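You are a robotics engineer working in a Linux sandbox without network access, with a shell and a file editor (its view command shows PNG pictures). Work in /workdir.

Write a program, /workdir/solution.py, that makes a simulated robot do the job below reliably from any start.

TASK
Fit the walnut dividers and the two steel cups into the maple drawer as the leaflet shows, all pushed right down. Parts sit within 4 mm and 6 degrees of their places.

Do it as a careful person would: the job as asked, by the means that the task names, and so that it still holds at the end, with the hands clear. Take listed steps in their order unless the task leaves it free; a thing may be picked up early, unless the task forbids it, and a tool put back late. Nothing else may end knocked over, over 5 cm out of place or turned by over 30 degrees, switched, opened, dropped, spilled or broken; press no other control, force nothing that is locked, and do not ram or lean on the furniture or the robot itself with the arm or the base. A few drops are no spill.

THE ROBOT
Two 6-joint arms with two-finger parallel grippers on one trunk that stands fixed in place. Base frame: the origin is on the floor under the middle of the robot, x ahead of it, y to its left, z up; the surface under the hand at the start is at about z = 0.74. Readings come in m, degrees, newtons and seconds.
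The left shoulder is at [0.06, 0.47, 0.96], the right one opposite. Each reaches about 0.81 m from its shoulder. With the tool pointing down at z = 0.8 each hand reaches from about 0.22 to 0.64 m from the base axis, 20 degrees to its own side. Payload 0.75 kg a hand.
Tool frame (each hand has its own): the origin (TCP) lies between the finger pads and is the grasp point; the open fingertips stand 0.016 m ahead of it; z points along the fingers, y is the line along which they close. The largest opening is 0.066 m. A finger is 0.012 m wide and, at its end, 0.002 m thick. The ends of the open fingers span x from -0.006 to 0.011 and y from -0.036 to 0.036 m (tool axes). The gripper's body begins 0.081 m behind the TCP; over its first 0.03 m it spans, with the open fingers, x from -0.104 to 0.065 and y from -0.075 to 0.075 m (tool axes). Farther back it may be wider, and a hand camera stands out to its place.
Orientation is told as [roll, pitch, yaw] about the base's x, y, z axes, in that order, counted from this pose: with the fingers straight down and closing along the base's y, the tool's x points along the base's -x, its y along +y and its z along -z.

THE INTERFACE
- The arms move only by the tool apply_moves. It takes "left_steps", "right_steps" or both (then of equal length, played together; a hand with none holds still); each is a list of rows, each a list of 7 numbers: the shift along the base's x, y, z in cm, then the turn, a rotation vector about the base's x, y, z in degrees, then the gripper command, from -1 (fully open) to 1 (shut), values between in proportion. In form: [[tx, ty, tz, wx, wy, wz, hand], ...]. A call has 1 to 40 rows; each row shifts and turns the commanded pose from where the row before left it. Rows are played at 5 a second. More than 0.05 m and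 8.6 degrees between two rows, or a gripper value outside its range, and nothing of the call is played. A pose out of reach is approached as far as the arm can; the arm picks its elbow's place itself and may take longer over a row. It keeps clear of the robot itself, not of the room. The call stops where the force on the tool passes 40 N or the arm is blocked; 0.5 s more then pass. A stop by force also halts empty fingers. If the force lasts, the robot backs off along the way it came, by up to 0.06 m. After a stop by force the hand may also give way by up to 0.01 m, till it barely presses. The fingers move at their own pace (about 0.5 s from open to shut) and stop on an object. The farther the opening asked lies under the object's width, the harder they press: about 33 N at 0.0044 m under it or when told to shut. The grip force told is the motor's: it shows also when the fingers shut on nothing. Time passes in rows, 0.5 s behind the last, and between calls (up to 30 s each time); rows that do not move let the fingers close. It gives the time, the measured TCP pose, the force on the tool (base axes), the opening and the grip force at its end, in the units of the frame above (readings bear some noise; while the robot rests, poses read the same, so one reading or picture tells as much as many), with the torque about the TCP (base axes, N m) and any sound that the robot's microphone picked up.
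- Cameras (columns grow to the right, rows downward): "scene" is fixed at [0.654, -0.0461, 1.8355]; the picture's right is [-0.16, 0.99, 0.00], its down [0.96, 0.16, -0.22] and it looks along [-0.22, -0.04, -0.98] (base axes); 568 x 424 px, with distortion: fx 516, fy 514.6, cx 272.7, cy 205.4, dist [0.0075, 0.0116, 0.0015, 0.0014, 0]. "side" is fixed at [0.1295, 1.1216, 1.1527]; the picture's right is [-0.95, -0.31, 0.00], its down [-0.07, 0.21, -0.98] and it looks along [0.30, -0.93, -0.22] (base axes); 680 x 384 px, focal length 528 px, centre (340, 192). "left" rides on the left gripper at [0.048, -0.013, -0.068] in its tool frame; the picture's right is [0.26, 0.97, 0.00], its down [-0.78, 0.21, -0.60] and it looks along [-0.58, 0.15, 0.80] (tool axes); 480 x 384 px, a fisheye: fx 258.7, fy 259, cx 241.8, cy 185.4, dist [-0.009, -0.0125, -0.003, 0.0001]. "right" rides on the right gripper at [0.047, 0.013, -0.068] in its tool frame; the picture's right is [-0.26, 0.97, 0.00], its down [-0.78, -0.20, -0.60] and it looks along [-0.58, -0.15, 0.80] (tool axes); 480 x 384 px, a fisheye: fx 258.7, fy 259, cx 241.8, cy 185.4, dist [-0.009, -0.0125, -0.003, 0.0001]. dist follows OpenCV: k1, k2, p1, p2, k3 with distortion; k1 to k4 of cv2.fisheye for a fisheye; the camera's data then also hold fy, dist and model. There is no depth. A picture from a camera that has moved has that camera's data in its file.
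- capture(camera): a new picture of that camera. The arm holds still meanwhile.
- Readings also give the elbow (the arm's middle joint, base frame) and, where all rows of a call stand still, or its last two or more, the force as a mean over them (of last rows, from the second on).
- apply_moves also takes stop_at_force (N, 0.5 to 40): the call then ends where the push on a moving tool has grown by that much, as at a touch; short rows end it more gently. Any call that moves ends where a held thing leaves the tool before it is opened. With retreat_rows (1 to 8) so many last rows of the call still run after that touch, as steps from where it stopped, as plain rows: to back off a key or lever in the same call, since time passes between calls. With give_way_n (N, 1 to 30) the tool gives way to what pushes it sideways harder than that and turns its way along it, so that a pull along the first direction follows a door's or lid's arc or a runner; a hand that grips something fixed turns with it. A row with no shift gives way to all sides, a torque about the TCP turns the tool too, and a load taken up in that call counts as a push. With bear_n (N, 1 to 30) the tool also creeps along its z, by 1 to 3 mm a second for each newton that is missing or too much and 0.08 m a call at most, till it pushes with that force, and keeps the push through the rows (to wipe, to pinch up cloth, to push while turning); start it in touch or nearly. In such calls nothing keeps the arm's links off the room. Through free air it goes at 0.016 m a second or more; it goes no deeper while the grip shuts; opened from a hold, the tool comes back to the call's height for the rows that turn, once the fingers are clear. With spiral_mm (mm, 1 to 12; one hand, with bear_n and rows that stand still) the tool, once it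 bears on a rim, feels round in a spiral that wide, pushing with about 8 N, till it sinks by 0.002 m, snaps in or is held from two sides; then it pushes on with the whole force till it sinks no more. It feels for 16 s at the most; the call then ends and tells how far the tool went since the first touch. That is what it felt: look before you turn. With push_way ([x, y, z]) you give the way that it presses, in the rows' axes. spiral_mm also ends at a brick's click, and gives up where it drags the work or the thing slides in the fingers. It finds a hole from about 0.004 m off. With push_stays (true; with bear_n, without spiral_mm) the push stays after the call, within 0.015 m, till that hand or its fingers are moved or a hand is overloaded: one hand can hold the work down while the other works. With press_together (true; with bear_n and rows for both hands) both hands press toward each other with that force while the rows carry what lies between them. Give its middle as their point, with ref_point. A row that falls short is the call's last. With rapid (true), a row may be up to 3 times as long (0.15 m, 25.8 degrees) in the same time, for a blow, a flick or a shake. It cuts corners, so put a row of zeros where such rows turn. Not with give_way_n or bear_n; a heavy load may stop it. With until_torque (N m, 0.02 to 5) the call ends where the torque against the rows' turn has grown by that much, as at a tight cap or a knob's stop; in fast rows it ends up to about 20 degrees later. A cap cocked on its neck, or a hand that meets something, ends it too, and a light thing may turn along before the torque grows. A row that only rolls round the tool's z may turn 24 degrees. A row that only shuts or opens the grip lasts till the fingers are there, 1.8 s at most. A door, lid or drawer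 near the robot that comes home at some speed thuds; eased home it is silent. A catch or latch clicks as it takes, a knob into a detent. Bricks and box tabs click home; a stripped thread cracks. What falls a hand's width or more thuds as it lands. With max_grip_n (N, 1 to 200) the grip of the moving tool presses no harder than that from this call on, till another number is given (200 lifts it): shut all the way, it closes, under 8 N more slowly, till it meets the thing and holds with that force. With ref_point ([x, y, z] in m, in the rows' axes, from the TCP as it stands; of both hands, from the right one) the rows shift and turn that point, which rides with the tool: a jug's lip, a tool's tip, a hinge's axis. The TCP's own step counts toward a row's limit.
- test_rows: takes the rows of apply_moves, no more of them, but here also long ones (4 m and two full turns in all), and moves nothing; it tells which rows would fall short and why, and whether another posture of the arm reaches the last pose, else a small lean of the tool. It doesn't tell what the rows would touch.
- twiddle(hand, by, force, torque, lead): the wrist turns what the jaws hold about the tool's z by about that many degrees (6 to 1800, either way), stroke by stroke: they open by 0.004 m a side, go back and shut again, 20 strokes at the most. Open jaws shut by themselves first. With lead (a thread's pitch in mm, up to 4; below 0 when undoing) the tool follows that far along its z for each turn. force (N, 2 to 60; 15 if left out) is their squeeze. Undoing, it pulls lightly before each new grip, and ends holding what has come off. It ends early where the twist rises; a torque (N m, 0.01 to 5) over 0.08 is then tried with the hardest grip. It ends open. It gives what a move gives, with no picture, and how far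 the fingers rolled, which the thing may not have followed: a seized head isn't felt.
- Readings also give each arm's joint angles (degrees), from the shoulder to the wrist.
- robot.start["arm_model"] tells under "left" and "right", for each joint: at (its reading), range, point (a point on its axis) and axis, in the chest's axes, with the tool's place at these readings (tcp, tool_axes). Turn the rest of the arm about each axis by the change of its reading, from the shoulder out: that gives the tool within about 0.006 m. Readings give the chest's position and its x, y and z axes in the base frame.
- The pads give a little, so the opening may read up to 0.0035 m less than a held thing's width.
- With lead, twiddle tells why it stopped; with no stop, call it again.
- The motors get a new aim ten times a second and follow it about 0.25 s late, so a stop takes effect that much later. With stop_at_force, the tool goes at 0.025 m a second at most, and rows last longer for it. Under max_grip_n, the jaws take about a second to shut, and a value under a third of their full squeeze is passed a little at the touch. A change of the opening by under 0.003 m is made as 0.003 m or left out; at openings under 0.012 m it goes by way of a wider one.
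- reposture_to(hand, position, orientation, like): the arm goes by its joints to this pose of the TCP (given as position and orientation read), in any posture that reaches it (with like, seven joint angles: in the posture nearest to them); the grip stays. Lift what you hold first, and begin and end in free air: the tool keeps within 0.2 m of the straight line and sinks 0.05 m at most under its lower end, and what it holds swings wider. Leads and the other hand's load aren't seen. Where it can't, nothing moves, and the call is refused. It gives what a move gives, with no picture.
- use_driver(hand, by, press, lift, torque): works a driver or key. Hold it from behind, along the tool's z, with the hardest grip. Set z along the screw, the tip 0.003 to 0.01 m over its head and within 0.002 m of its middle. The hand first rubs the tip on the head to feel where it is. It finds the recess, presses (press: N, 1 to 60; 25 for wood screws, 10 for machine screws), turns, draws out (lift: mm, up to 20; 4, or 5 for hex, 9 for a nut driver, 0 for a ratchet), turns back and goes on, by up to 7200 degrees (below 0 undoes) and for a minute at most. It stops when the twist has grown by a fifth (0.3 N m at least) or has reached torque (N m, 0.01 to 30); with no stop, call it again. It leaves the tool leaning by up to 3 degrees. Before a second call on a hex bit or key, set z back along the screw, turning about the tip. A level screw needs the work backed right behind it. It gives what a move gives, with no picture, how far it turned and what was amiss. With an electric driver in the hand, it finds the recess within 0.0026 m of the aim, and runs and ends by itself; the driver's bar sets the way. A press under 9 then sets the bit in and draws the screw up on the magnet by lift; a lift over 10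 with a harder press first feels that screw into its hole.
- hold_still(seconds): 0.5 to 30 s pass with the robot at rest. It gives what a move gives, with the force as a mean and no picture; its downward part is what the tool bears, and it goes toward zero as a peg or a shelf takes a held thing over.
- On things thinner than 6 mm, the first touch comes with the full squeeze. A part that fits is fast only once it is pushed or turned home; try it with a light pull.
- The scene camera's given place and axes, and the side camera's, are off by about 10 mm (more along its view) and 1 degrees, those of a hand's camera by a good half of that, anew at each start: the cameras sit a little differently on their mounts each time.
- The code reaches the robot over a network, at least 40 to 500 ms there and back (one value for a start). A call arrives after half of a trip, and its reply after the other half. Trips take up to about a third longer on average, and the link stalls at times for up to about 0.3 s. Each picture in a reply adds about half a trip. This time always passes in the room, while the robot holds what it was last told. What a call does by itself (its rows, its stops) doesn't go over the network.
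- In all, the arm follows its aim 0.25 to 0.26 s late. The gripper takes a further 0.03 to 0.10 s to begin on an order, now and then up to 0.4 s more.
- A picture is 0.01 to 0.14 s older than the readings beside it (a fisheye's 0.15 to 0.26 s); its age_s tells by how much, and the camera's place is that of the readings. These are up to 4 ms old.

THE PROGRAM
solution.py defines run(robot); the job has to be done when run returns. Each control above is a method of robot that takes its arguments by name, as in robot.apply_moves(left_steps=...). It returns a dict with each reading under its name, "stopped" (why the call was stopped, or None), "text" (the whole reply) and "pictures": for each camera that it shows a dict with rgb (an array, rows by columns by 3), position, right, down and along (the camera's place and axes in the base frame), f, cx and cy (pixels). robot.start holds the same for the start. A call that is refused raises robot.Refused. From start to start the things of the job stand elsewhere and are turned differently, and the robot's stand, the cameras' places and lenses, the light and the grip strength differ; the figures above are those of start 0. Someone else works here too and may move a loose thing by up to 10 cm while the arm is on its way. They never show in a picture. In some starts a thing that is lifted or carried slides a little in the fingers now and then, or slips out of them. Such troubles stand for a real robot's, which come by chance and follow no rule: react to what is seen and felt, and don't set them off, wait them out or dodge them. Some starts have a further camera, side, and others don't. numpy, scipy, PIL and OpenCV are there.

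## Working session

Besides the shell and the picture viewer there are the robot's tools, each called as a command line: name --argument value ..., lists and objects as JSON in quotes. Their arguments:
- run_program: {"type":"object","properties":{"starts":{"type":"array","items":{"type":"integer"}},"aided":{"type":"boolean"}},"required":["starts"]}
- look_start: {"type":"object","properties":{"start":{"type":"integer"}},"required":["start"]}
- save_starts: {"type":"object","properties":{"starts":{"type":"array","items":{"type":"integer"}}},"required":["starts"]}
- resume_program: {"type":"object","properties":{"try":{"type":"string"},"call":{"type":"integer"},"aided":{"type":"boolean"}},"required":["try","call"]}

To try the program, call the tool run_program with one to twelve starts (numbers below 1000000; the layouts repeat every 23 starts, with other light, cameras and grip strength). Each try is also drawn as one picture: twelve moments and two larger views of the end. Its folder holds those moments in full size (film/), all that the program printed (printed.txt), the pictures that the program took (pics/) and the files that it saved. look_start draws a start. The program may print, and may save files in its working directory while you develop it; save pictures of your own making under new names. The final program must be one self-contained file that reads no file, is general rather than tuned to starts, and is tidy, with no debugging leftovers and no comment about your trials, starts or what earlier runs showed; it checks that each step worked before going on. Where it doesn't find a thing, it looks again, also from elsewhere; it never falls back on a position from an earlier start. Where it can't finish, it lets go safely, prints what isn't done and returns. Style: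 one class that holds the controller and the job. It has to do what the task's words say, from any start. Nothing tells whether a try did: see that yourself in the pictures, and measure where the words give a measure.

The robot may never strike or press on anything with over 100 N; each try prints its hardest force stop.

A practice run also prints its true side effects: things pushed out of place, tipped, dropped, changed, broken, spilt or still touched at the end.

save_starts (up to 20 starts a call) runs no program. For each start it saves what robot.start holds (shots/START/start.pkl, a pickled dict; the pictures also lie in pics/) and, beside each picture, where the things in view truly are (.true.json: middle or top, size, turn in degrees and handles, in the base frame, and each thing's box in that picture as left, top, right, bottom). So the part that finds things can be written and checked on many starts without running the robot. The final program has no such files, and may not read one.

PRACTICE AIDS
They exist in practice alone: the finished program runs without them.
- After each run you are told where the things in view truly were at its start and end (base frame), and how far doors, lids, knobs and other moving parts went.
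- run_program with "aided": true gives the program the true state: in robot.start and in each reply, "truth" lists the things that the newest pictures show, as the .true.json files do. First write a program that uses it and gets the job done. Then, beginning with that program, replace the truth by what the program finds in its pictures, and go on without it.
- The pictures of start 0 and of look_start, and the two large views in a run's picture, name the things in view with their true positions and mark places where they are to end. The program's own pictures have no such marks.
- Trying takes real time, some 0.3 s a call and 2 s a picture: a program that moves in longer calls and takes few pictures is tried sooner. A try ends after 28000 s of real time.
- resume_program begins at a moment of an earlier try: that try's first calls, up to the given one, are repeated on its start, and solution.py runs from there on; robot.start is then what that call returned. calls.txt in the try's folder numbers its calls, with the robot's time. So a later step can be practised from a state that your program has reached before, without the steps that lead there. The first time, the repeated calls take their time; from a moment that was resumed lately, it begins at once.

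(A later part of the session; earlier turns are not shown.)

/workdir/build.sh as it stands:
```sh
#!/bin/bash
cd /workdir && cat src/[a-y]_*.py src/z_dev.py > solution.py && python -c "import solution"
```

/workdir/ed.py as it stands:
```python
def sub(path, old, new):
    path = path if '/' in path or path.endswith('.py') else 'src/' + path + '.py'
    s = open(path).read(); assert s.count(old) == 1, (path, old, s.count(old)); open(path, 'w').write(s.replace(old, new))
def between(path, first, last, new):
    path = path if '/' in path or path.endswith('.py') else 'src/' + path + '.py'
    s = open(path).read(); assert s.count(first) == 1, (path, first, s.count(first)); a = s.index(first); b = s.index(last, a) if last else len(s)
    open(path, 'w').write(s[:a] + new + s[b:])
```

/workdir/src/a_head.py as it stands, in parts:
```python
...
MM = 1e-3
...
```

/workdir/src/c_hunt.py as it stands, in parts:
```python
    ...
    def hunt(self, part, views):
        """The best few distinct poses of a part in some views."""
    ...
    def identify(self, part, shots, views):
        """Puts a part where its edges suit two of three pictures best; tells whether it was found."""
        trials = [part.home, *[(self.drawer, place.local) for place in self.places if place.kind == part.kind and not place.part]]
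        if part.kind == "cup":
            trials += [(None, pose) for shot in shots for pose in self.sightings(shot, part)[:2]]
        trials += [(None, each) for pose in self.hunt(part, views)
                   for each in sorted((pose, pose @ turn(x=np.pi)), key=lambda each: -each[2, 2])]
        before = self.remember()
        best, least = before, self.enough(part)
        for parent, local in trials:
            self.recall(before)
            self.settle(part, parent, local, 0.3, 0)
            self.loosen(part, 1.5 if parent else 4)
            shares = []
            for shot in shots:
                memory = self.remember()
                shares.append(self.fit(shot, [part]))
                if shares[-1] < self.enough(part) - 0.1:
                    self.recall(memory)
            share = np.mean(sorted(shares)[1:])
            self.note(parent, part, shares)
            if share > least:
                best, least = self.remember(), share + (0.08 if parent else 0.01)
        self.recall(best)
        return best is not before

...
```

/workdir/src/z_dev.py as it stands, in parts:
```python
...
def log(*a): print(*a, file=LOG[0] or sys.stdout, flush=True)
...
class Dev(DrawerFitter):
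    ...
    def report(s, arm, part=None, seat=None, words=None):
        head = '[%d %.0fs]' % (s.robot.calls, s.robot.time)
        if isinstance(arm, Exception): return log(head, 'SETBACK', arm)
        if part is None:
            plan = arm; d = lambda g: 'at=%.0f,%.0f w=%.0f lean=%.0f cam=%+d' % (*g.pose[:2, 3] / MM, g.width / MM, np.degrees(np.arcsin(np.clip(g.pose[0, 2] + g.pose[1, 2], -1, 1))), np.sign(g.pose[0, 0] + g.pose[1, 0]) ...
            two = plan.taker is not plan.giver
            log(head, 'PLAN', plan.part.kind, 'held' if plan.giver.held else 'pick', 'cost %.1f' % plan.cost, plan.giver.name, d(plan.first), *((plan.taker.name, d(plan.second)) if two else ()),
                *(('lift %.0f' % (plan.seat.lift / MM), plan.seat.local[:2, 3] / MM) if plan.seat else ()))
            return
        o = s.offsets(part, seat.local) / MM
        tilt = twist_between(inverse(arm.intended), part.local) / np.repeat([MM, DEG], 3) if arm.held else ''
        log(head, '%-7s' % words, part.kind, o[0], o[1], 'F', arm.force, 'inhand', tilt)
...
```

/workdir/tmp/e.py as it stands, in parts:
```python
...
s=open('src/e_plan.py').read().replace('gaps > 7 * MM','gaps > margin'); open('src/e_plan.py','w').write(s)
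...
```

View /workdir/runs/022_start275/film.png

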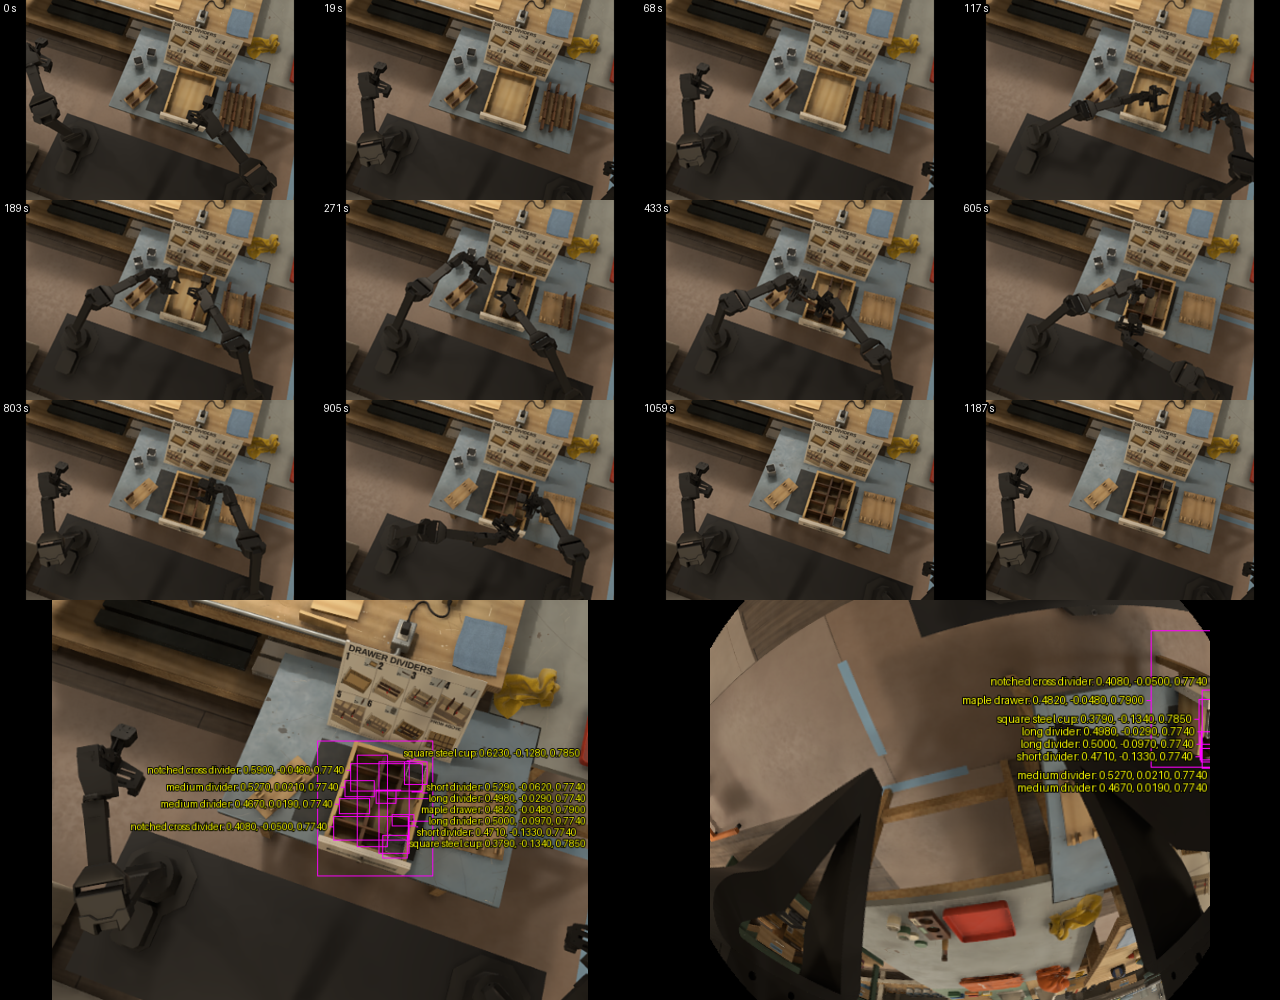

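```bash
cd /workdir && grep -n -A14 "^\[371 775s\] PLAN" runs/022_start275/log.txt | cut -c1-150; grep -n -A8 "^\[482 1028s\] PLAN" runs/022_start275/log.txt | cut -c1-150; sed -n 372,382p runs/022_start275/calls.txt | cut -c1-200; cat ov2.py
```

```text
483:[371 775s] PLAN short pick cost 9.4 left at=22,0 w=7 lean=-45 cam=-1 right at=-10,0 w=7 lean=23 cam=-1
484-    fit#384 left drawer+long 0.00 [ 0.  0.  0. -0. -0.  0.]
485-    REFUSED left drawer
486-    fit#385 left short 0.88 [-0.1  1.7 -0.5  0.6 -0.2 -0.1]
487-    fit#386 left short 0.95 [-0.6 -0.1 -1.1  0.   0.1 -0. ]
488-    fit#387 left short 0.95 [-0.4 -0.1 -0.4 -0.   0.   0. ]
489-[380 791s] SETBACK the left hand missed the short divider
490-    fit#388 scene drawer+long 0.86 [ 1.1  0.4  0.5 -0.   0.1  0. ]
491-    fit#389 scene short 0.67 [-0.6 -0.5 -0.1 -0.1  0.   0. ]
492-    fit#390 scene short 0.67 [-0.7 -0.6 -0.  -0.   0.   0. ]
493-    fit#391 scene cup 0.62 [-0.3  0.6 -0.   0.  -0.  -0.8]
494-    fit#392 scene cup 0.56 [-0.6  0.8 -0.   0.  -0.  -1.5]
495-    fit#393 scene cup 0.63 [-0.4 -0.7 -0.  -0.  -0.  -1.5]
496-    fit#394 scene cup 0.52 [-0.2 -1.4 -0.  -0.  -0.  -2.1]
497-[385 811s] PLAN short pick cost 9.4 left at=22,0 w=7 lean=-45 cam=-1 right at=-10,0 w=7 lean=23 cam=-1
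626:[482 1028s] PLAN cup pick cost 7.6 left at=0,19 w=54 lean=-45 cam=-1 right at=-26,0 w=1 lean=38 cam=-1
627-    fit#502 left drawer+long 0.93 [-1.9 -0.5 -1.9  0.   0.3 -0.1]
628-    fit#503 left cup 0.21 [-2.6  2.   0.1 -0.   0.  -1.9]
629-    fit#504 left cup 0.28 [-2.8  1.2  0.  -0.  -0.  -3.4]
630-    REFUSED left cup
631-[484 1037s] SETBACK the steel cup is not where it should be
632-    fit#505 scene drawer+long 0.85 [-0.  -0.2  0.2 -0.   0.   0. ]
633-    fit#506 scene cup 0.26 [-0.4  1.3  0.   0.   0.   0.9]
634-    fit#507 scene cup 0.23 [-0.9  2.1  0.   0.   0.   1. ]
372 777.9 s apply_moves
373 785.2 s apply_moves
374 785.4 s capture
375 786.8 s apply_moves
376 787.0 s capture
377 788.4 s apply_moves
378 788.6 s capture
379 789.8 s apply_moves
380 791.1 s apply_moves
381 792.2 s apply_moves
382 794.5 s apply_moves
"""ov2.py RUN:fit[b|r|a] ... : overlays from several runs"""
from ov import *
import solution; solution.VERBOSE = False; solution.LOG[0] = open('/dev/null', 'w')
ims = []; cache = {}; scale = float(os.environ.get('S', 1.3))
for arg in sys.argv[1:]:
    r, i = arg.split(':'); flags = i.lstrip('0123456789'); i = int(i[:len(i) - len(flags)])
    run = 'runs/' + r.replace('_', '_start'); snaps = cache.setdefault(run, None) or pickle.load(open(run + '/snaps.pkl', 'rb'))[0]; cache[run] = snaps
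    j, shot, bodies, f = restore(run, snaps, i)
    if 'b' not in flags and 'r' not in flags: (j.confirm(shot, bodies[0] if len(bodies) == 1 or bodies[0].kind == 'drawer' else bodies[0].parent) if 'c' in flags else j.fit(shot, bodies))
    im = draw(j, shot, [j.drawer] + j.parts if 'a' in flags else bodies, scale, 'r' not in flags)
    cv2.putText(im, f'{arg} {os.path.basename(f)}', (5, 15), 0, .5, (255, 255, 0)); ims.append(im)
sheet(ims, int(os.environ.get('C', 3)), 'tmp/ov.png')
```

```bash
cd /workdir && export OMP_NUM_THREADS=1 OPENBLAS_NUM_THREADS=1 && python - <<'E'
from ed import *
sub('c_hunt', "        trials += [(None, each) for pose in self.hunt(part, views)\n", "        trials += [(None, each) for pose in self.hunt(part, views[:1])[:1] + self.hunt(part, views)\n")
sub('z_dev', "return log(head, 'SETBACK', arm)", "return log(head, 'SETBACK', arm, 'gaps', [round(a.gap / MM, 1) for a in s.arms])")
E
./build.sh; python t_hunt.py 020_140:0 -n; rm -rf src_022; cp -r src src_022; df -h /workdir | tail -1
```

```text
020_140:0 scene guess [ 476.4 -121.9  802.6] 0.93
[0] IDENTIFY#0 long True None [ 480.1 -123.   796.1] [-0.25, 0.96, -0.11]
    [9.71, 9.5, 9.3, 9.29, 9.01, 8.94]
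/dev/vda        252G  5.9G   76G   8% /
```

run_program --starts '[270,271,272,273,274,254,255,257,258,261,262,266]'

```text
start 270: the program ran to its end; ended at 1247 s after 565 calls; force stops 0; side effects: none; picture: runs/023_start270/film.png
truly, at the start (base frame, m): maple drawer middle [0.442, -0.094, 0.79], turned -86.0 degrees; long divider middle [0.458, -0.368, 0.771], turned 1.0 degrees; notched cross divider middle [0.46, -0.474, 0.771], turned 1.0 degrees; medium divider middle [0.421, 0.183, 0.771], turned -6.0 degrees; short divider middle [0.296, 0.196, 0.771], turned -6.0 degrees; square steel cup middle [0.565, 0.172, 0.776], turned -152.0 degrees; long divider middle [0.459, -0.421, 0.771], turned 1.0 degrees; notched cross divider middle [0.461, -0.527, 0.771], turned 1.0 degrees; medium divider middle [0.426, 0.238, 0.771], turned -6.0 degrees; short divider middle [0.302, 0.25, 0.771], turned -6.0 degrees; square steel cup middle [0.648, 0.19, 0.776], turned -176.0 degrees; short divider rest middle [0.369, 0.216, 0.749], turned -96.0 degrees; long divider rest middle [0.46, -0.448, 0.749], turned -89.0 degrees; drawer leaflet middle [0.713, -0.103, 0.873], turned -91.0 degrees
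truly, at the end (base frame, m): maple drawer middle [0.442, -0.094, 0.79], turned -86.0 degrees; long divider middle [0.395, -0.115, 0.774], turned -85.0 degrees; notched cross divider middle [0.451, -0.202, 0.774], turned 4.0 degrees; medium divider middle [0.515, -0.136, 0.774], turned -175.0 degrees; short divider middle [0.432, -0.142, 0.774], turned 5.0 degrees; square steel cup middle [0.37, -0.241, 0.785], turned 4.0 degrees; long divider middle [0.463, -0.11, 0.774], turned -85.0 degrees; notched cross divider middle [0.437, -0.02, 0.774], turned 5.0 degrees; medium divider middle [0.51, -0.076, 0.774], turned -175.0 degrees; short divider middle [0.359, -0.088, 0.774], turned -176.0 degrees; square steel cup middle [0.352, 0.004, 0.785], turned 95.0 degrees; long divider rest middle [0.46, -0.448, 0.749], turned -89.0 degrees
the right arm was stopped: stopped in row 15 (right hand): the held thing left the tool; the commanded pose is now the measured one; looking again
the notched cross divider has left the right hand
the left hand missed the short divider; looking again
the left hand missed the short divider; looking again
the left hand missed the short divider; looking again
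the left hand missed the short divider; looking again
placed 10 sim 1247 real 1710 cpu 228 pics 258

start 271: the program ran to its end; ended at 922 s after 441 calls; force stops 0; side effects: none; picture: runs/023_start271/film.png
truly, at the start (base frame, m): maple drawer middle [0.387, -0.042, 0.79], turned -92.0 degrees; long divider middle [0.429, -0.282, 0.771], turned -5.0 degrees; notched cross divider middle [0.42, -0.387, 0.771], turned -5.0 degrees; medium divider middle [0.425, 0.185, 0.771], turned 2.0 degrees; short divider middle [0.3, 0.18, 0.771], turned 2.0 degrees; square steel cup middle [0.591, 0.264, 0.776], turned -76.0 degrees; long divider middle [0.425, -0.335, 0.771], turned -5.0 degrees; notched cross divider middle [0.416, -0.44, 0.771], turned -5.0 degrees; medium divider middle [0.423, 0.24, 0.771], turned 2.0 degrees; short divider middle [0.298, 0.235, 0.771], turned 2.0 degrees; square steel cup middle [0.474, 0.319, 0.776], turned 102.0 degrees; short divider rest middle [0.369, 0.211, 0.749], turned -88.0 degrees; long divider rest middle [0.422, -0.362, 0.749], turned -95.0 degrees
truly, at the end (base frame, m): maple drawer middle [0.387, -0.042, 0.79], turned -92.0 degrees; long divider middle [0.338, -0.057, 0.774], turned -92.0 degrees; notched cross divider middle [0.389, 0.033, 0.774], turned -2.0 degrees; medium divider middle [0.456, -0.031, 0.774], turned -1.0 degrees; short divider middle [0.371, -0.088, 0.774], turned 178.0 degrees; square steel cup middle [0.306, 0.067, 0.785], turned -2.0 degrees; long divider middle [0.405, -0.059, 0.774], turned -92.0 degrees; notched cross divider middle [0.384, -0.15, 0.774], turned -2.0 degrees; medium divider middle [0.455, -0.09, 0.774], turned 179.0 degrees;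 short divider middle [0.303, -0.026, 0.774], turned 178.0 degrees; square steel cup middle [0.301, -0.179, 0.785], turned 89.0 degrees; long divider rest middle [0.422, -0.362, 0.749], turned -94.0 degrees
the steel cup is not where it should be; looking again
placed 10 sim 922 real 1469 cpu 162 pics 224

start 272: the program ran to its end; ended at 1158 s after 498 calls; force stops 0; side effects: none; picture: runs/023_start272/film.png
truly, at the start (base frame, m): maple drawer middle [0.448, -0.059, 0.79], turned -85.0 degrees; long divider middle [0.528, -0.314, 0.771], turned -2.0 degrees; notched cross divider middle [0.524, -0.42, 0.771], turned -2.0 degrees; medium divider middle [0.482, 0.18, 0.771], turned -3.0 degrees; short divider middle [0.358, 0.187, 0.771], turned -3.0 degrees; square steel cup middle [0.74, 0.214, 0.776], turned 91.0 degrees; long divider middle [0.526, -0.367, 0.771], turned -2.0 degrees; notched cross divider middle [0.522, -0.473, 0.771], turned -2.0 degrees; medium divider middle [0.485, 0.235, 0.771], turned -3.0 degrees; short divider middle [0.36, 0.242, 0.771], turned -3.0 degrees; square steel cup middle [0.629, 0.22, 0.776], turned -17.0 degrees; short divider rest middle [0.429, 0.211, 0.749], turned -93.0 degrees
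truly, at the end (base frame, m): maple drawer middle [0.45, -0.062, 0.79], turned -85.0 degrees; long divider middle [0.403, -0.084, 0.774], turned -85.0 degrees; notched cross divider middle [0.443, 0.012, 0.774], turned 5.0 degrees; medium divider middle [0.518, -0.042, 0.774], turned -174.0 degrees; short divider middle [0.366, -0.057, 0.774], turned -174.0 degrees; square steel cup middle [0.38, -0.209, 0.785], turned 97.0 degrees; long divider middle [0.471, -0.077, 0.774], turned 95.0 degrees; notched cross divider middle [0.46, -0.17, 0.774], turned 5.0 degrees; medium divider middle [0.523, -0.102, 0.774], turned -175.0 degrees; short divider middle [0.441, -0.11, 0.774], turned 6.0 degrees; square steel cup middle [0.359, 0.034, 0.785], turned -85.0 degrees
the steel cup is not where it should be; looking again
placed 10 sim 1158 real 1661 cpu 195 pics 241

start 273: the program ran to its end; ended at 959 s after 442 calls; force stops 0; side effects: none; picture: runs/023_start273/film.png
truly, at the start (base frame, m): maple drawer middle [0.413, 0.0, 0.79], turned -87.0 degrees; long divider middle [0.444, -0.261, 0.771], turned 2.0 degrees; notched cross divider middle [0.449, -0.367, 0.771], turned 2.0 degrees; medium divider middle [0.449, 0.238, 0.771], turned 4.0 degrees; short divider middle [0.325, 0.228, 0.771], turned 4.0 degrees; square steel cup middle [0.563, 0.283, 0.776], turned 165.0 degrees; long divider middle [0.446, -0.314, 0.771], turned 2.0 degrees; notched cross divider middle [0.451, -0.42, 0.771], turned 2.0 degrees; medium divider middle [0.445, 0.293, 0.771], turned 4.0 degrees; short divider middle [0.321, 0.283, 0.771], turned 4.0 degrees; square steel cup middle [0.472, 0.366, 0.776], turned 81.0 degrees; short divider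 rest middle [0.392, 0.261, 0.749], turned -86.0 degrees; long divider rest middle [0.447, -0.341, 0.749], turned -88.0 degrees; drawer leaflet middle [0.706, -0.012, 0.873], turned -89.0 degrees
truly, at the end (base frame, m): maple drawer middle [0.413, 0.0, 0.79], turned -87.0 degrees; long divider middle [0.433, -0.015, 0.774], turned -87.0 degrees; notched cross divider middle [0.419, -0.107, 0.774], turned 3.0 degrees; medium divider middle [0.481, 0.017, 0.774], turned -177.0 degrees; short divider middle [0.401, -0.046, 0.774], turned -177.0 degrees; square steel cup middle [0.325, 0.103, 0.785], turned -87.0 degrees; long divider middle [0.366, -0.019, 0.774], turned -87.0 degrees; notched cross divider middle [0.41, 0.075, 0.774], turned 3.0 degrees; medium divider middle [0.485, -0.043, 0.774], turned -177.0 degrees; short divider middle [0.33, 0.01, 0.774], turned 3.0 degrees; square steel cup middle [0.338, -0.143, 0.785], turned -87.0 degrees
placed 10 sim 958 real 1447 cpu 143 pics 222

start 274: the program ran to its end; ended at 986 s after 441 calls; force stops 0; side effects: none; picture: runs/023_start274/film.png
truly, at the start (base frame, m): maple drawer middle [0.413, -0.061, 0.79], turned 86.0 degrees; long divider middle [0.443, -0.323, 0.771], turned 3.0 degrees; notched cross divider middle [0.449, -0.429, 0.771], turned 3.0 degrees; medium divider middle [0.436, 0.173, 0.771], turned 1.0 degrees; short divider middle [0.311, 0.17, 0.771], turned 1.0 degrees; square steel cup middle [0.618, 0.191, 0.776], turned -113.0 degrees; long divider middle [0.446, -0.376, 0.771], turned 3.0 degrees; notched cross divider middle [0.453, -0.482, 0.771], turned 3.0 degrees; medium divider middle [0.435, 0.228, 0.771], turned 1.0 degrees; short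 divider middle [0.31, 0.225, 0.771], turned 1.0 degrees; square steel cup middle [0.604, 0.281, 0.776], turned -5.0 degrees; short divider rest middle [0.38, 0.199, 0.749], turned -89.0 degrees; long divider rest middle [0.448, -0.403, 0.749], turned -87.0 degrees
truly, at the end (base frame, m): maple drawer middle [0.413, -0.061, 0.79], turned 86.0 degrees; long divider middle [0.395, -0.043, 0.774], turned -94.0 degrees; notched cross divider middle [0.42, 0.047, 0.774], turned 177.0 degrees; medium divider middle [0.348, -0.01, 0.774], turned 176.0 degrees; short divider middle [0.495, -0.079, 0.774], turned 176.0 degrees; square steel cup middle [0.504, 0.073, 0.785], turned 176.0 degrees; long divider middle [0.463, -0.047, 0.774], turned -94.0 degrees; notched cross divider middle [0.408, -0.135, 0.774], turned 176.0 degrees; medium divider middle [0.344, -0.07, 0.774], turned 176.0 degrees; short divider middle [0.431, -0.015, 0.774], turned 177.0 degrees; square steel cup middle [0.488, -0.172, 0.785], turned -94.0 degrees; long divider rest middle [0.448, -0.403, 0.749], turned -86.0 degrees
placed 10 sim 986 real 1494 cpu 179 pics 222

start 254: the program ran to its end; ended at 942 s after 429 calls; force stops 0; side effects: none; picture: runs/023_start254/film.png
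truly, at the start (base frame, m): maple drawer middle [0.437, 0.091, 0.79], turned -88.0 degrees; long divider middle [0.465, -0.158, 0.771], turned 3.0 degrees; notched cross divider middle [0.471, -0.264, 0.771], turned 3.0 degrees; medium divider middle [0.472, 0.34, 0.771], turned -4.0 degrees; short divider middle [0.348, 0.349, 0.771], turned -4.0 degrees; square steel cup middle [0.596, 0.337, 0.776], turned -102.0 degrees; long divider middle [0.468, -0.211, 0.771], turned 3.0 degrees; notched cross divider middle [0.474, -0.316, 0.771], turned 3.0 degrees; medium divider middle [0.476, 0.395, 0.771], turned -4.0 degrees; short divider middle [0.352, 0.404, 0.771], turned -4.0 degrees; square steel cup middle [0.678, 0.469, 0.776], turned -74.0 degrees; short divider rest middle [0.419, 0.371, 0.749], turned -94.0 degrees; long divider rest middle [0.469, -0.238, 0.749], turned -87.0 degrees
truly, at the end (base frame, m): maple drawer middle [0.437, 0.091, 0.79], turned -88.0 degrees; long divider middle [0.457, 0.075, 0.774], turned 92.0 degrees; notched cross divider middle [0.44, -0.017, 0.774], turned 2.0 degrees; medium divider middle [0.508, 0.046, 0.774], turned -178.0 degrees; short divider middle [0.424, 0.043, 0.774], turned -178.0 degrees; square steel cup middle [0.352, 0.194, 0.785], turned 1.0 degrees; long divider middle [0.389, 0.073, 0.774], turned 92.0 degrees; notched cross divider middle [0.435, 0.165, 0.774], turned 2.0 degrees; medium divider middle [0.506, 0.106, 0.774], turned 2.0 degrees; short divider middle [0.354, 0.102, 0.774], turned 1.0 degrees; square steel cup middle [0.358, -0.05, 0.785], turned -89.0 degrees; short divider rest middle [0.419, 0.371, 0.749], turned -94.0 degrees
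placed 10 sim 942 real 1438 cpu 145 pics 218

start 255: the program ran to its end; ended at 940 s after 471 calls; force stops 0; side effects: none; picture: runs/023_start255/film.png
truly, at the start (base frame, m): maple drawer middle [0.486, -0.037, 0.79], turned -87.0 degrees; long divider middle [0.487, -0.286, 0.771], turned 2.0 degrees; notched cross divider middle [0.491, -0.392, 0.771], turned 2.0 degrees; medium divider middle [0.475, 0.229, 0.771], turned -3.0 degrees; short divider middle [0.35, 0.235, 0.771], turned -3.0 degrees; square steel cup middle [0.729, 0.167, 0.776], turned 60.0 degrees; long divider middle [0.489, -0.339, 0.771], turned 2.0 degrees; notched cross divider middle [0.493, -0.445, 0.771], turned 2.0 degrees; medium divider middle [0.477, 0.284, 0.771], turned -3.0 degrees; short divider middle [0.352, 0.29, 0.771], turned -3.0 degrees; square steel cup middle [0.675, 0.261, 0.776], turned 161.0 degrees; short divider rest middle [0.421, 0.259, 0.749], turned -93.0 degrees; long divider rest middle [0.49, -0.366, 0.749], turned -88.0 degrees
truly, at the end (base frame, m): maple drawer middle [0.486, -0.037, 0.79], turned -87.0 degrees; long divider middle [0.438, -0.056, 0.774], turned -87.0 degrees; notched cross divider middle [0.482, 0.038, 0.774], turned 4.0 degrees; medium divider middle [0.558, -0.079, 0.774], turned -177.0 degrees; short divider middle [0.402, -0.029, 0.774], turned -176.0 degrees; square steel cup middle [0.398, 0.065, 0.785], turned 93.0 degrees; long divider middle [0.506, -0.052, 0.774], turned -87.0 degrees; notched cross divider middle [0.492, -0.145, 0.774], turned 3.0 degrees; medium divider middle [0.554, -0.019, 0.774], turned 3.0 degrees; short divider middle [0.475, -0.084, 0.774], turned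 4.0 degrees; square steel cup middle [0.411, -0.18, 0.785], turned 94.0 degrees
placed 10 sim 940 real 1456 cpu 152 pics 234

start 257: the program ran to its end; ended at 977 s after 437 calls; force stops 0; side effects: none; picture: runs/023_start257/film.png
truly, at the start (base frame, m): maple drawer middle [0.473, 0.059, 0.79], turned -90.0 degrees; long divider middle [0.459, -0.22, 0.771], turned -4.0 degrees; notched cross divider middle [0.452, -0.326, 0.771], turned -4.0 degrees; medium divider middle [0.464, 0.311, 0.771], turned -18.0 degrees; short divider middle [0.345, 0.35, 0.771], turned -18.0 degrees; square steel cup middle [0.592, 0.303, 0.776], turned -113.0 degrees; long divider middle [0.456, -0.273, 0.771], turned -4.0 degrees; notched cross divider middle [0.449, -0.379, 0.771], turned -4.0 degrees; medium divider middle [0.481, 0.363, 0.771], turned -18.0 degrees; short divider middle [0.362, 0.402, 0.771], turned -18.0 degrees; square steel cup middle [0.683, 0.288, 0.776], turned -125.0 degrees; short divider rest middle [0.42, 0.354, 0.749], turned -108.0 degrees; long divider rest middle [0.454, -0.3, 0.749], turned -94.0 degrees
truly, at the end (base frame, m): maple drawer middle [0.473, 0.059, 0.79], turned -90.0 degrees; long divider middle [0.493, 0.042, 0.774], turned 90.0 degrees; notched cross divider middle [0.474, -0.049, 0.774], turned 0.0 degrees; medium divider middle [0.542, 0.072, 0.774], turned 180.0 degrees; short divider middle [0.39, 0.072, 0.774], turned 1.0 degrees; square steel cup middle [0.389, 0.164, 0.785], turned 90.0 degrees; long divider middle [0.424, 0.042, 0.774], turned -90.0 degrees; notched cross divider middle [0.473, 0.134, 0.774], turned 0.0 degrees; medium divider middle [0.542, 0.012, 0.774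], turned 180.0 degrees; short divider middle [0.459, 0.011, 0.774], turned -180.0 degrees; square steel cup middle [0.39, -0.081, 0.785], turned 180.0 degrees; short divider rest middle [0.42, 0.355, 0.749], turned -108.0 degrees
the steel cup is not where it should be; looking again
placed 10 sim 977 real 1445 cpu 148 pics 220

start 258: the program ran to its end; ended at 931 s after 424 calls; force stops 0; side effects: none; picture: runs/023_start258/film.png
truly, at the start (base frame, m): maple drawer middle [0.389, 0.06, 0.79], turned -92.0 degrees; long divider middle [0.422, -0.181, 0.771], turned 3.0 degrees; notched cross divider middle [0.427, -0.287, 0.771], turned 3.0 degrees; medium divider middle [0.445, 0.292, 0.771], turned 0.0 degrees; short divider middle [0.32, 0.292, 0.771], turned 0.0 degrees; square steel cup middle [0.569, 0.305, 0.776], turned -27.0 degrees; long divider middle [0.425, -0.234, 0.771], turned 3.0 degrees; notched cross divider middle [0.43, -0.34, 0.771], turned 3.0 degrees; medium divider middle [0.445, 0.347, 0.771], turned 0.0 degrees; short divider middle [0.32, 0.347, 0.771], turned 0.0 degrees; square steel cup middle [0.559, 0.397, 0.776], turned -90.0 degrees; short divider rest middle [0.39, 0.32, 0.749], turned -90.0 degrees; long divider rest middle [0.426, -0.261, 0.749], turned -87.0 degrees
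truly, at the end (base frame, m): maple drawer middle [0.389, 0.06, 0.79], turned -92.0 degrees; long divider middle [0.34, 0.045, 0.774], turned 88.0 degrees; notched cross divider middle [0.385, -0.048, 0.774], turned -2.0 degrees; medium divider middle [0.458, 0.07, 0.774], turned 178.0 degrees; short divider middle [0.372, 0.014, 0.774], turned 178.0 degrees; square steel cup middle [0.301, -0.076, 0.785], turned -93.0 degrees; long divider middle [0.407, 0.043, 0.774], turned -92.0 degrees; notched cross divider middle [0.392, 0.134, 0.774], turned -2.0 degrees; medium divider middle [0.455, 0.011, 0.774], turned 178.0 degrees; short divider middle [0.308, 0.076, 0.774], turned -2.0 degrees; square steel cup middle [0.309, 0.168, 0.785], turned 88.0 degrees; short divider rest middle [0.39, 0.319, 0.749], turned -90.0 degrees
placed 10 sim 931 real 1434 cpu 152 pics 216

start 261: the program ran to its end; ended at 1606 s after 610 calls; force stops 0; side effects: none; picture: runs/023_start261/film.png
truly, at the start (base frame, m): maple drawer middle [0.459, 0.0, 0.79], turned -88.0 degrees; long divider middle [0.424, -0.248, 0.771], turned -6.0 degrees; notched cross divider middle [0.412, -0.353, 0.771], turned -6.0 degrees; medium divider middle [0.441, 0.241, 0.771], turned 8.0 degrees; short divider middle [0.317, 0.225, 0.771], turned 8.0 degrees; square steel cup middle [0.564, 0.313, 0.776], turned -48.0 degrees; long divider middle [0.418, -0.3, 0.771], turned -6.0 degrees; notched cross divider middle [0.406, -0.406, 0.771], turned -6.0 degrees; medium divider middle [0.434, 0.296, 0.771], turned 8.0 degrees; short divider middle [0.31, 0.279, 0.771], turned 8.0 degrees; square steel cup middle [0.474, 0.381, 0.776], turned 67.0 degrees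; short divider rest middle [0.383, 0.261, 0.749], turned -82.0 degrees; long divider rest middle [0.415, -0.327, 0.749], turned -96.0 degrees; drawer leaflet middle [0.714, -0.02, 0.873], turned -90.0 degrees
truly, at the end (base frame, m): maple drawer middle [0.463, 0.002, 0.79], turned -88.0 degrees; long divider middle [0.483, -0.013, 0.774], turned -88.0 degrees; notched cross divider middle [0.468, -0.106, 0.774], turned 2.0 degrees; medium divider middle [0.298, -0.023, 0.765], turned -29.0 degrees; short divider middle [0.318, 0.228, 0.771], turned 10.0 degrees; square steel cup middle [0.564, 0.313, 0.776], turned -48.0 degrees; long divider middle [0.415, -0.017, 0.774], turned -88.0 degrees; notched cross divider middle [0.461, 0.077, 0.774], turned 2.0 degrees; medium divider middle [0.531, 0.018, 0.774], turned 1.0 degrees; short divider middle [0.309, 0.282, 0.771], turned 10.0 degrees; square steel cup middle [0.474, 0.381, 0.776], turned 67.0 degrees; long divider rest middle [0.414, -0.328, 0.749], turned -96.0 degrees
the notched cross divider did not go in; looking again
the drawer is not where it was; looking again
the notched cross divider did not go in; looking again
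the drawer is not where it was; looking again
the drawer is not where it was; looking again
the drawer is not where it was; looking again
the medium divider is not where it should be; looking again
the drawer is not where it was; looking again
the drawer is not where it was; looking again
the drawer is not where it was; looking again
the drawer is not where it was; looking again
the drawer is not where it was; looking again
the medium divider is not where it should be; looking again
the medium divider is not where it should be; looking again
the left hand missed the medium divider; looking again
the medium divider is not where it should be; looking again
the left hand missed the medium divider; looking again
the medium divider is not where it should be; looking again
the medium divider is not where it should be; looking again
the medium divider is not where it should be; looking again
Stopped because a medium divider could not be fitted. Not fitted: medium divider, short divider, short divider, steel cup, steel cup.
placed 5 sim 1606 real 2175 cpu 249 pics 287

start 262: the program ran to its end; ended at 971 s after 459 calls; force stops 0; side effects: none; picture: runs/023_start262/film.png
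truly, at the start (base frame, m): maple drawer middle [0.445, -0.007, 0.79], turned -84.0 degrees; long divider middle [0.459, -0.262, 0.771], turned -8.0 degrees; notched cross divider middle [0.444, -0.367, 0.771], turned -8.0 degrees; medium divider middle [0.481, 0.233, 0.771], turned 1.0 degrees; short divider middle [0.356, 0.231, 0.771], turned 1.0 degrees; square steel cup middle [0.676, 0.287, 0.776], turned -59.0 degrees; long divider middle [0.451, -0.314, 0.771], turned -8.0 degrees; notched cross divider middle [0.437, -0.419, 0.771], turned -8.0 degrees; medium divider middle [0.48, 0.288, 0.771], turned 1.0 degrees; short divider middle [0.355, 0.286, 0.771], turned 1.0 degrees; square steel cup middle [0.506, 0.363, 0.776], turned 101.0 degrees; long divider rest middle [0.448, -0.341, 0.749], turned -98.0 degrees; short divider rest middle [0.426, 0.259, 0.749], turned -89.0 degrees; drawer leaflet middle [0.741, -0.005, 0.873], turned -89.0 degrees
truly, at the end (base frame, m): maple drawer middle [0.445, -0.007, 0.79], turned -84.0 degrees; long divider middle [0.399, -0.029, 0.774], turned -84.0 degrees; notched cross divider middle [0.457, -0.114, 0.774], turned 6.0 degrees; medium divider middle [0.512, 0.014, 0.774], turned 6.0 degrees; short divider middle [0.361, -0.003, 0.774], turned 7.0 degrees; square steel cup middle [0.378, -0.154, 0.785], turned -84.0 degrees; long divider middle [0.466, -0.021, 0.774], turned -84.0 degrees; notched cross divider middle [0.437, 0.068, 0.774], turned 6.0 degrees; medium divider middle [0.519, -0.046, 0.774], turned -173.0 degrees; short divider middle [0.435, -0.054, 0.774], turned -174.0 degrees; square steel cup middle [0.351, 0.09, 0.785], turned 6.0 degrees
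the steel cup is not where it should be; looking again
placed 10 sim 971 real 1498 cpu 169 pics 234

start 266: the program ran to its end; ended at 1043 s after 475 calls; force stops 0; side effects: none; picture: runs/023_start266/film.png
truly, at the start (base frame, m): maple drawer middle [0.537, 0.034, 0.79], turned -86.0 degrees; long divider middle [0.531, -0.213, 0.771], turned 11.0 degrees; notched cross divider middle [0.552, -0.317, 0.771], turned 11.0 degrees; medium divider middle [0.54, 0.333, 0.771], turned 6.0 degrees; short divider middle [0.415, 0.32, 0.771], turned 6.0 degrees; square steel cup middle [0.651, 0.298, 0.776], turned 59.0 degrees; long divider middle [0.541, -0.265, 0.771], turned 11.0 degrees; notched cross divider middle [0.562, -0.369, 0.771], turned 11.0 degrees; medium divider middle [0.534, 0.388, 0.771], turned 6.0 degrees; short divider middle [0.41, 0.375, 0.771], turned 6.0 degrees; square steel cup middle [0.663, 0.396, 0.776], turned 71.0 degrees; short divider rest middle [0.482, 0.355, 0.749], turned -84.0 degrees; long divider rest middle [0.547, -0.292, 0.749], turned -79.0 degrees
truly, at the end (base frame, m): maple drawer middle [0.537, 0.034, 0.79], turned -86.0 degrees; long divider middle [0.489, 0.013, 0.774], turned 94.0 degrees; notched cross divider middle [0.544, -0.074, 0.774], turned 3.0 degrees; medium divider middle [0.605, 0.051, 0.774], turned 4.0 degrees; short divider middle [0.454, 0.041, 0.774], turned 4.0 degrees; square steel cup middle [0.447, 0.135, 0.785], turned 94.0 degrees; long divider middle [0.557, 0.018, 0.774], turned 94.0 degrees; notched cross divider middle [0.532, 0.108, 0.774], turned 4.0 degrees; medium divider middle [0.609, -0.009, 0.774], turned 4.0 degrees; short divider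 middle [0.525, -0.015, 0.774], turned -176.0 degrees; square steel cup middle [0.464, -0.11, 0.785], turned -86.0 degrees
placed 10 sim 1043 real 1539 cpu 153 pics 226
```

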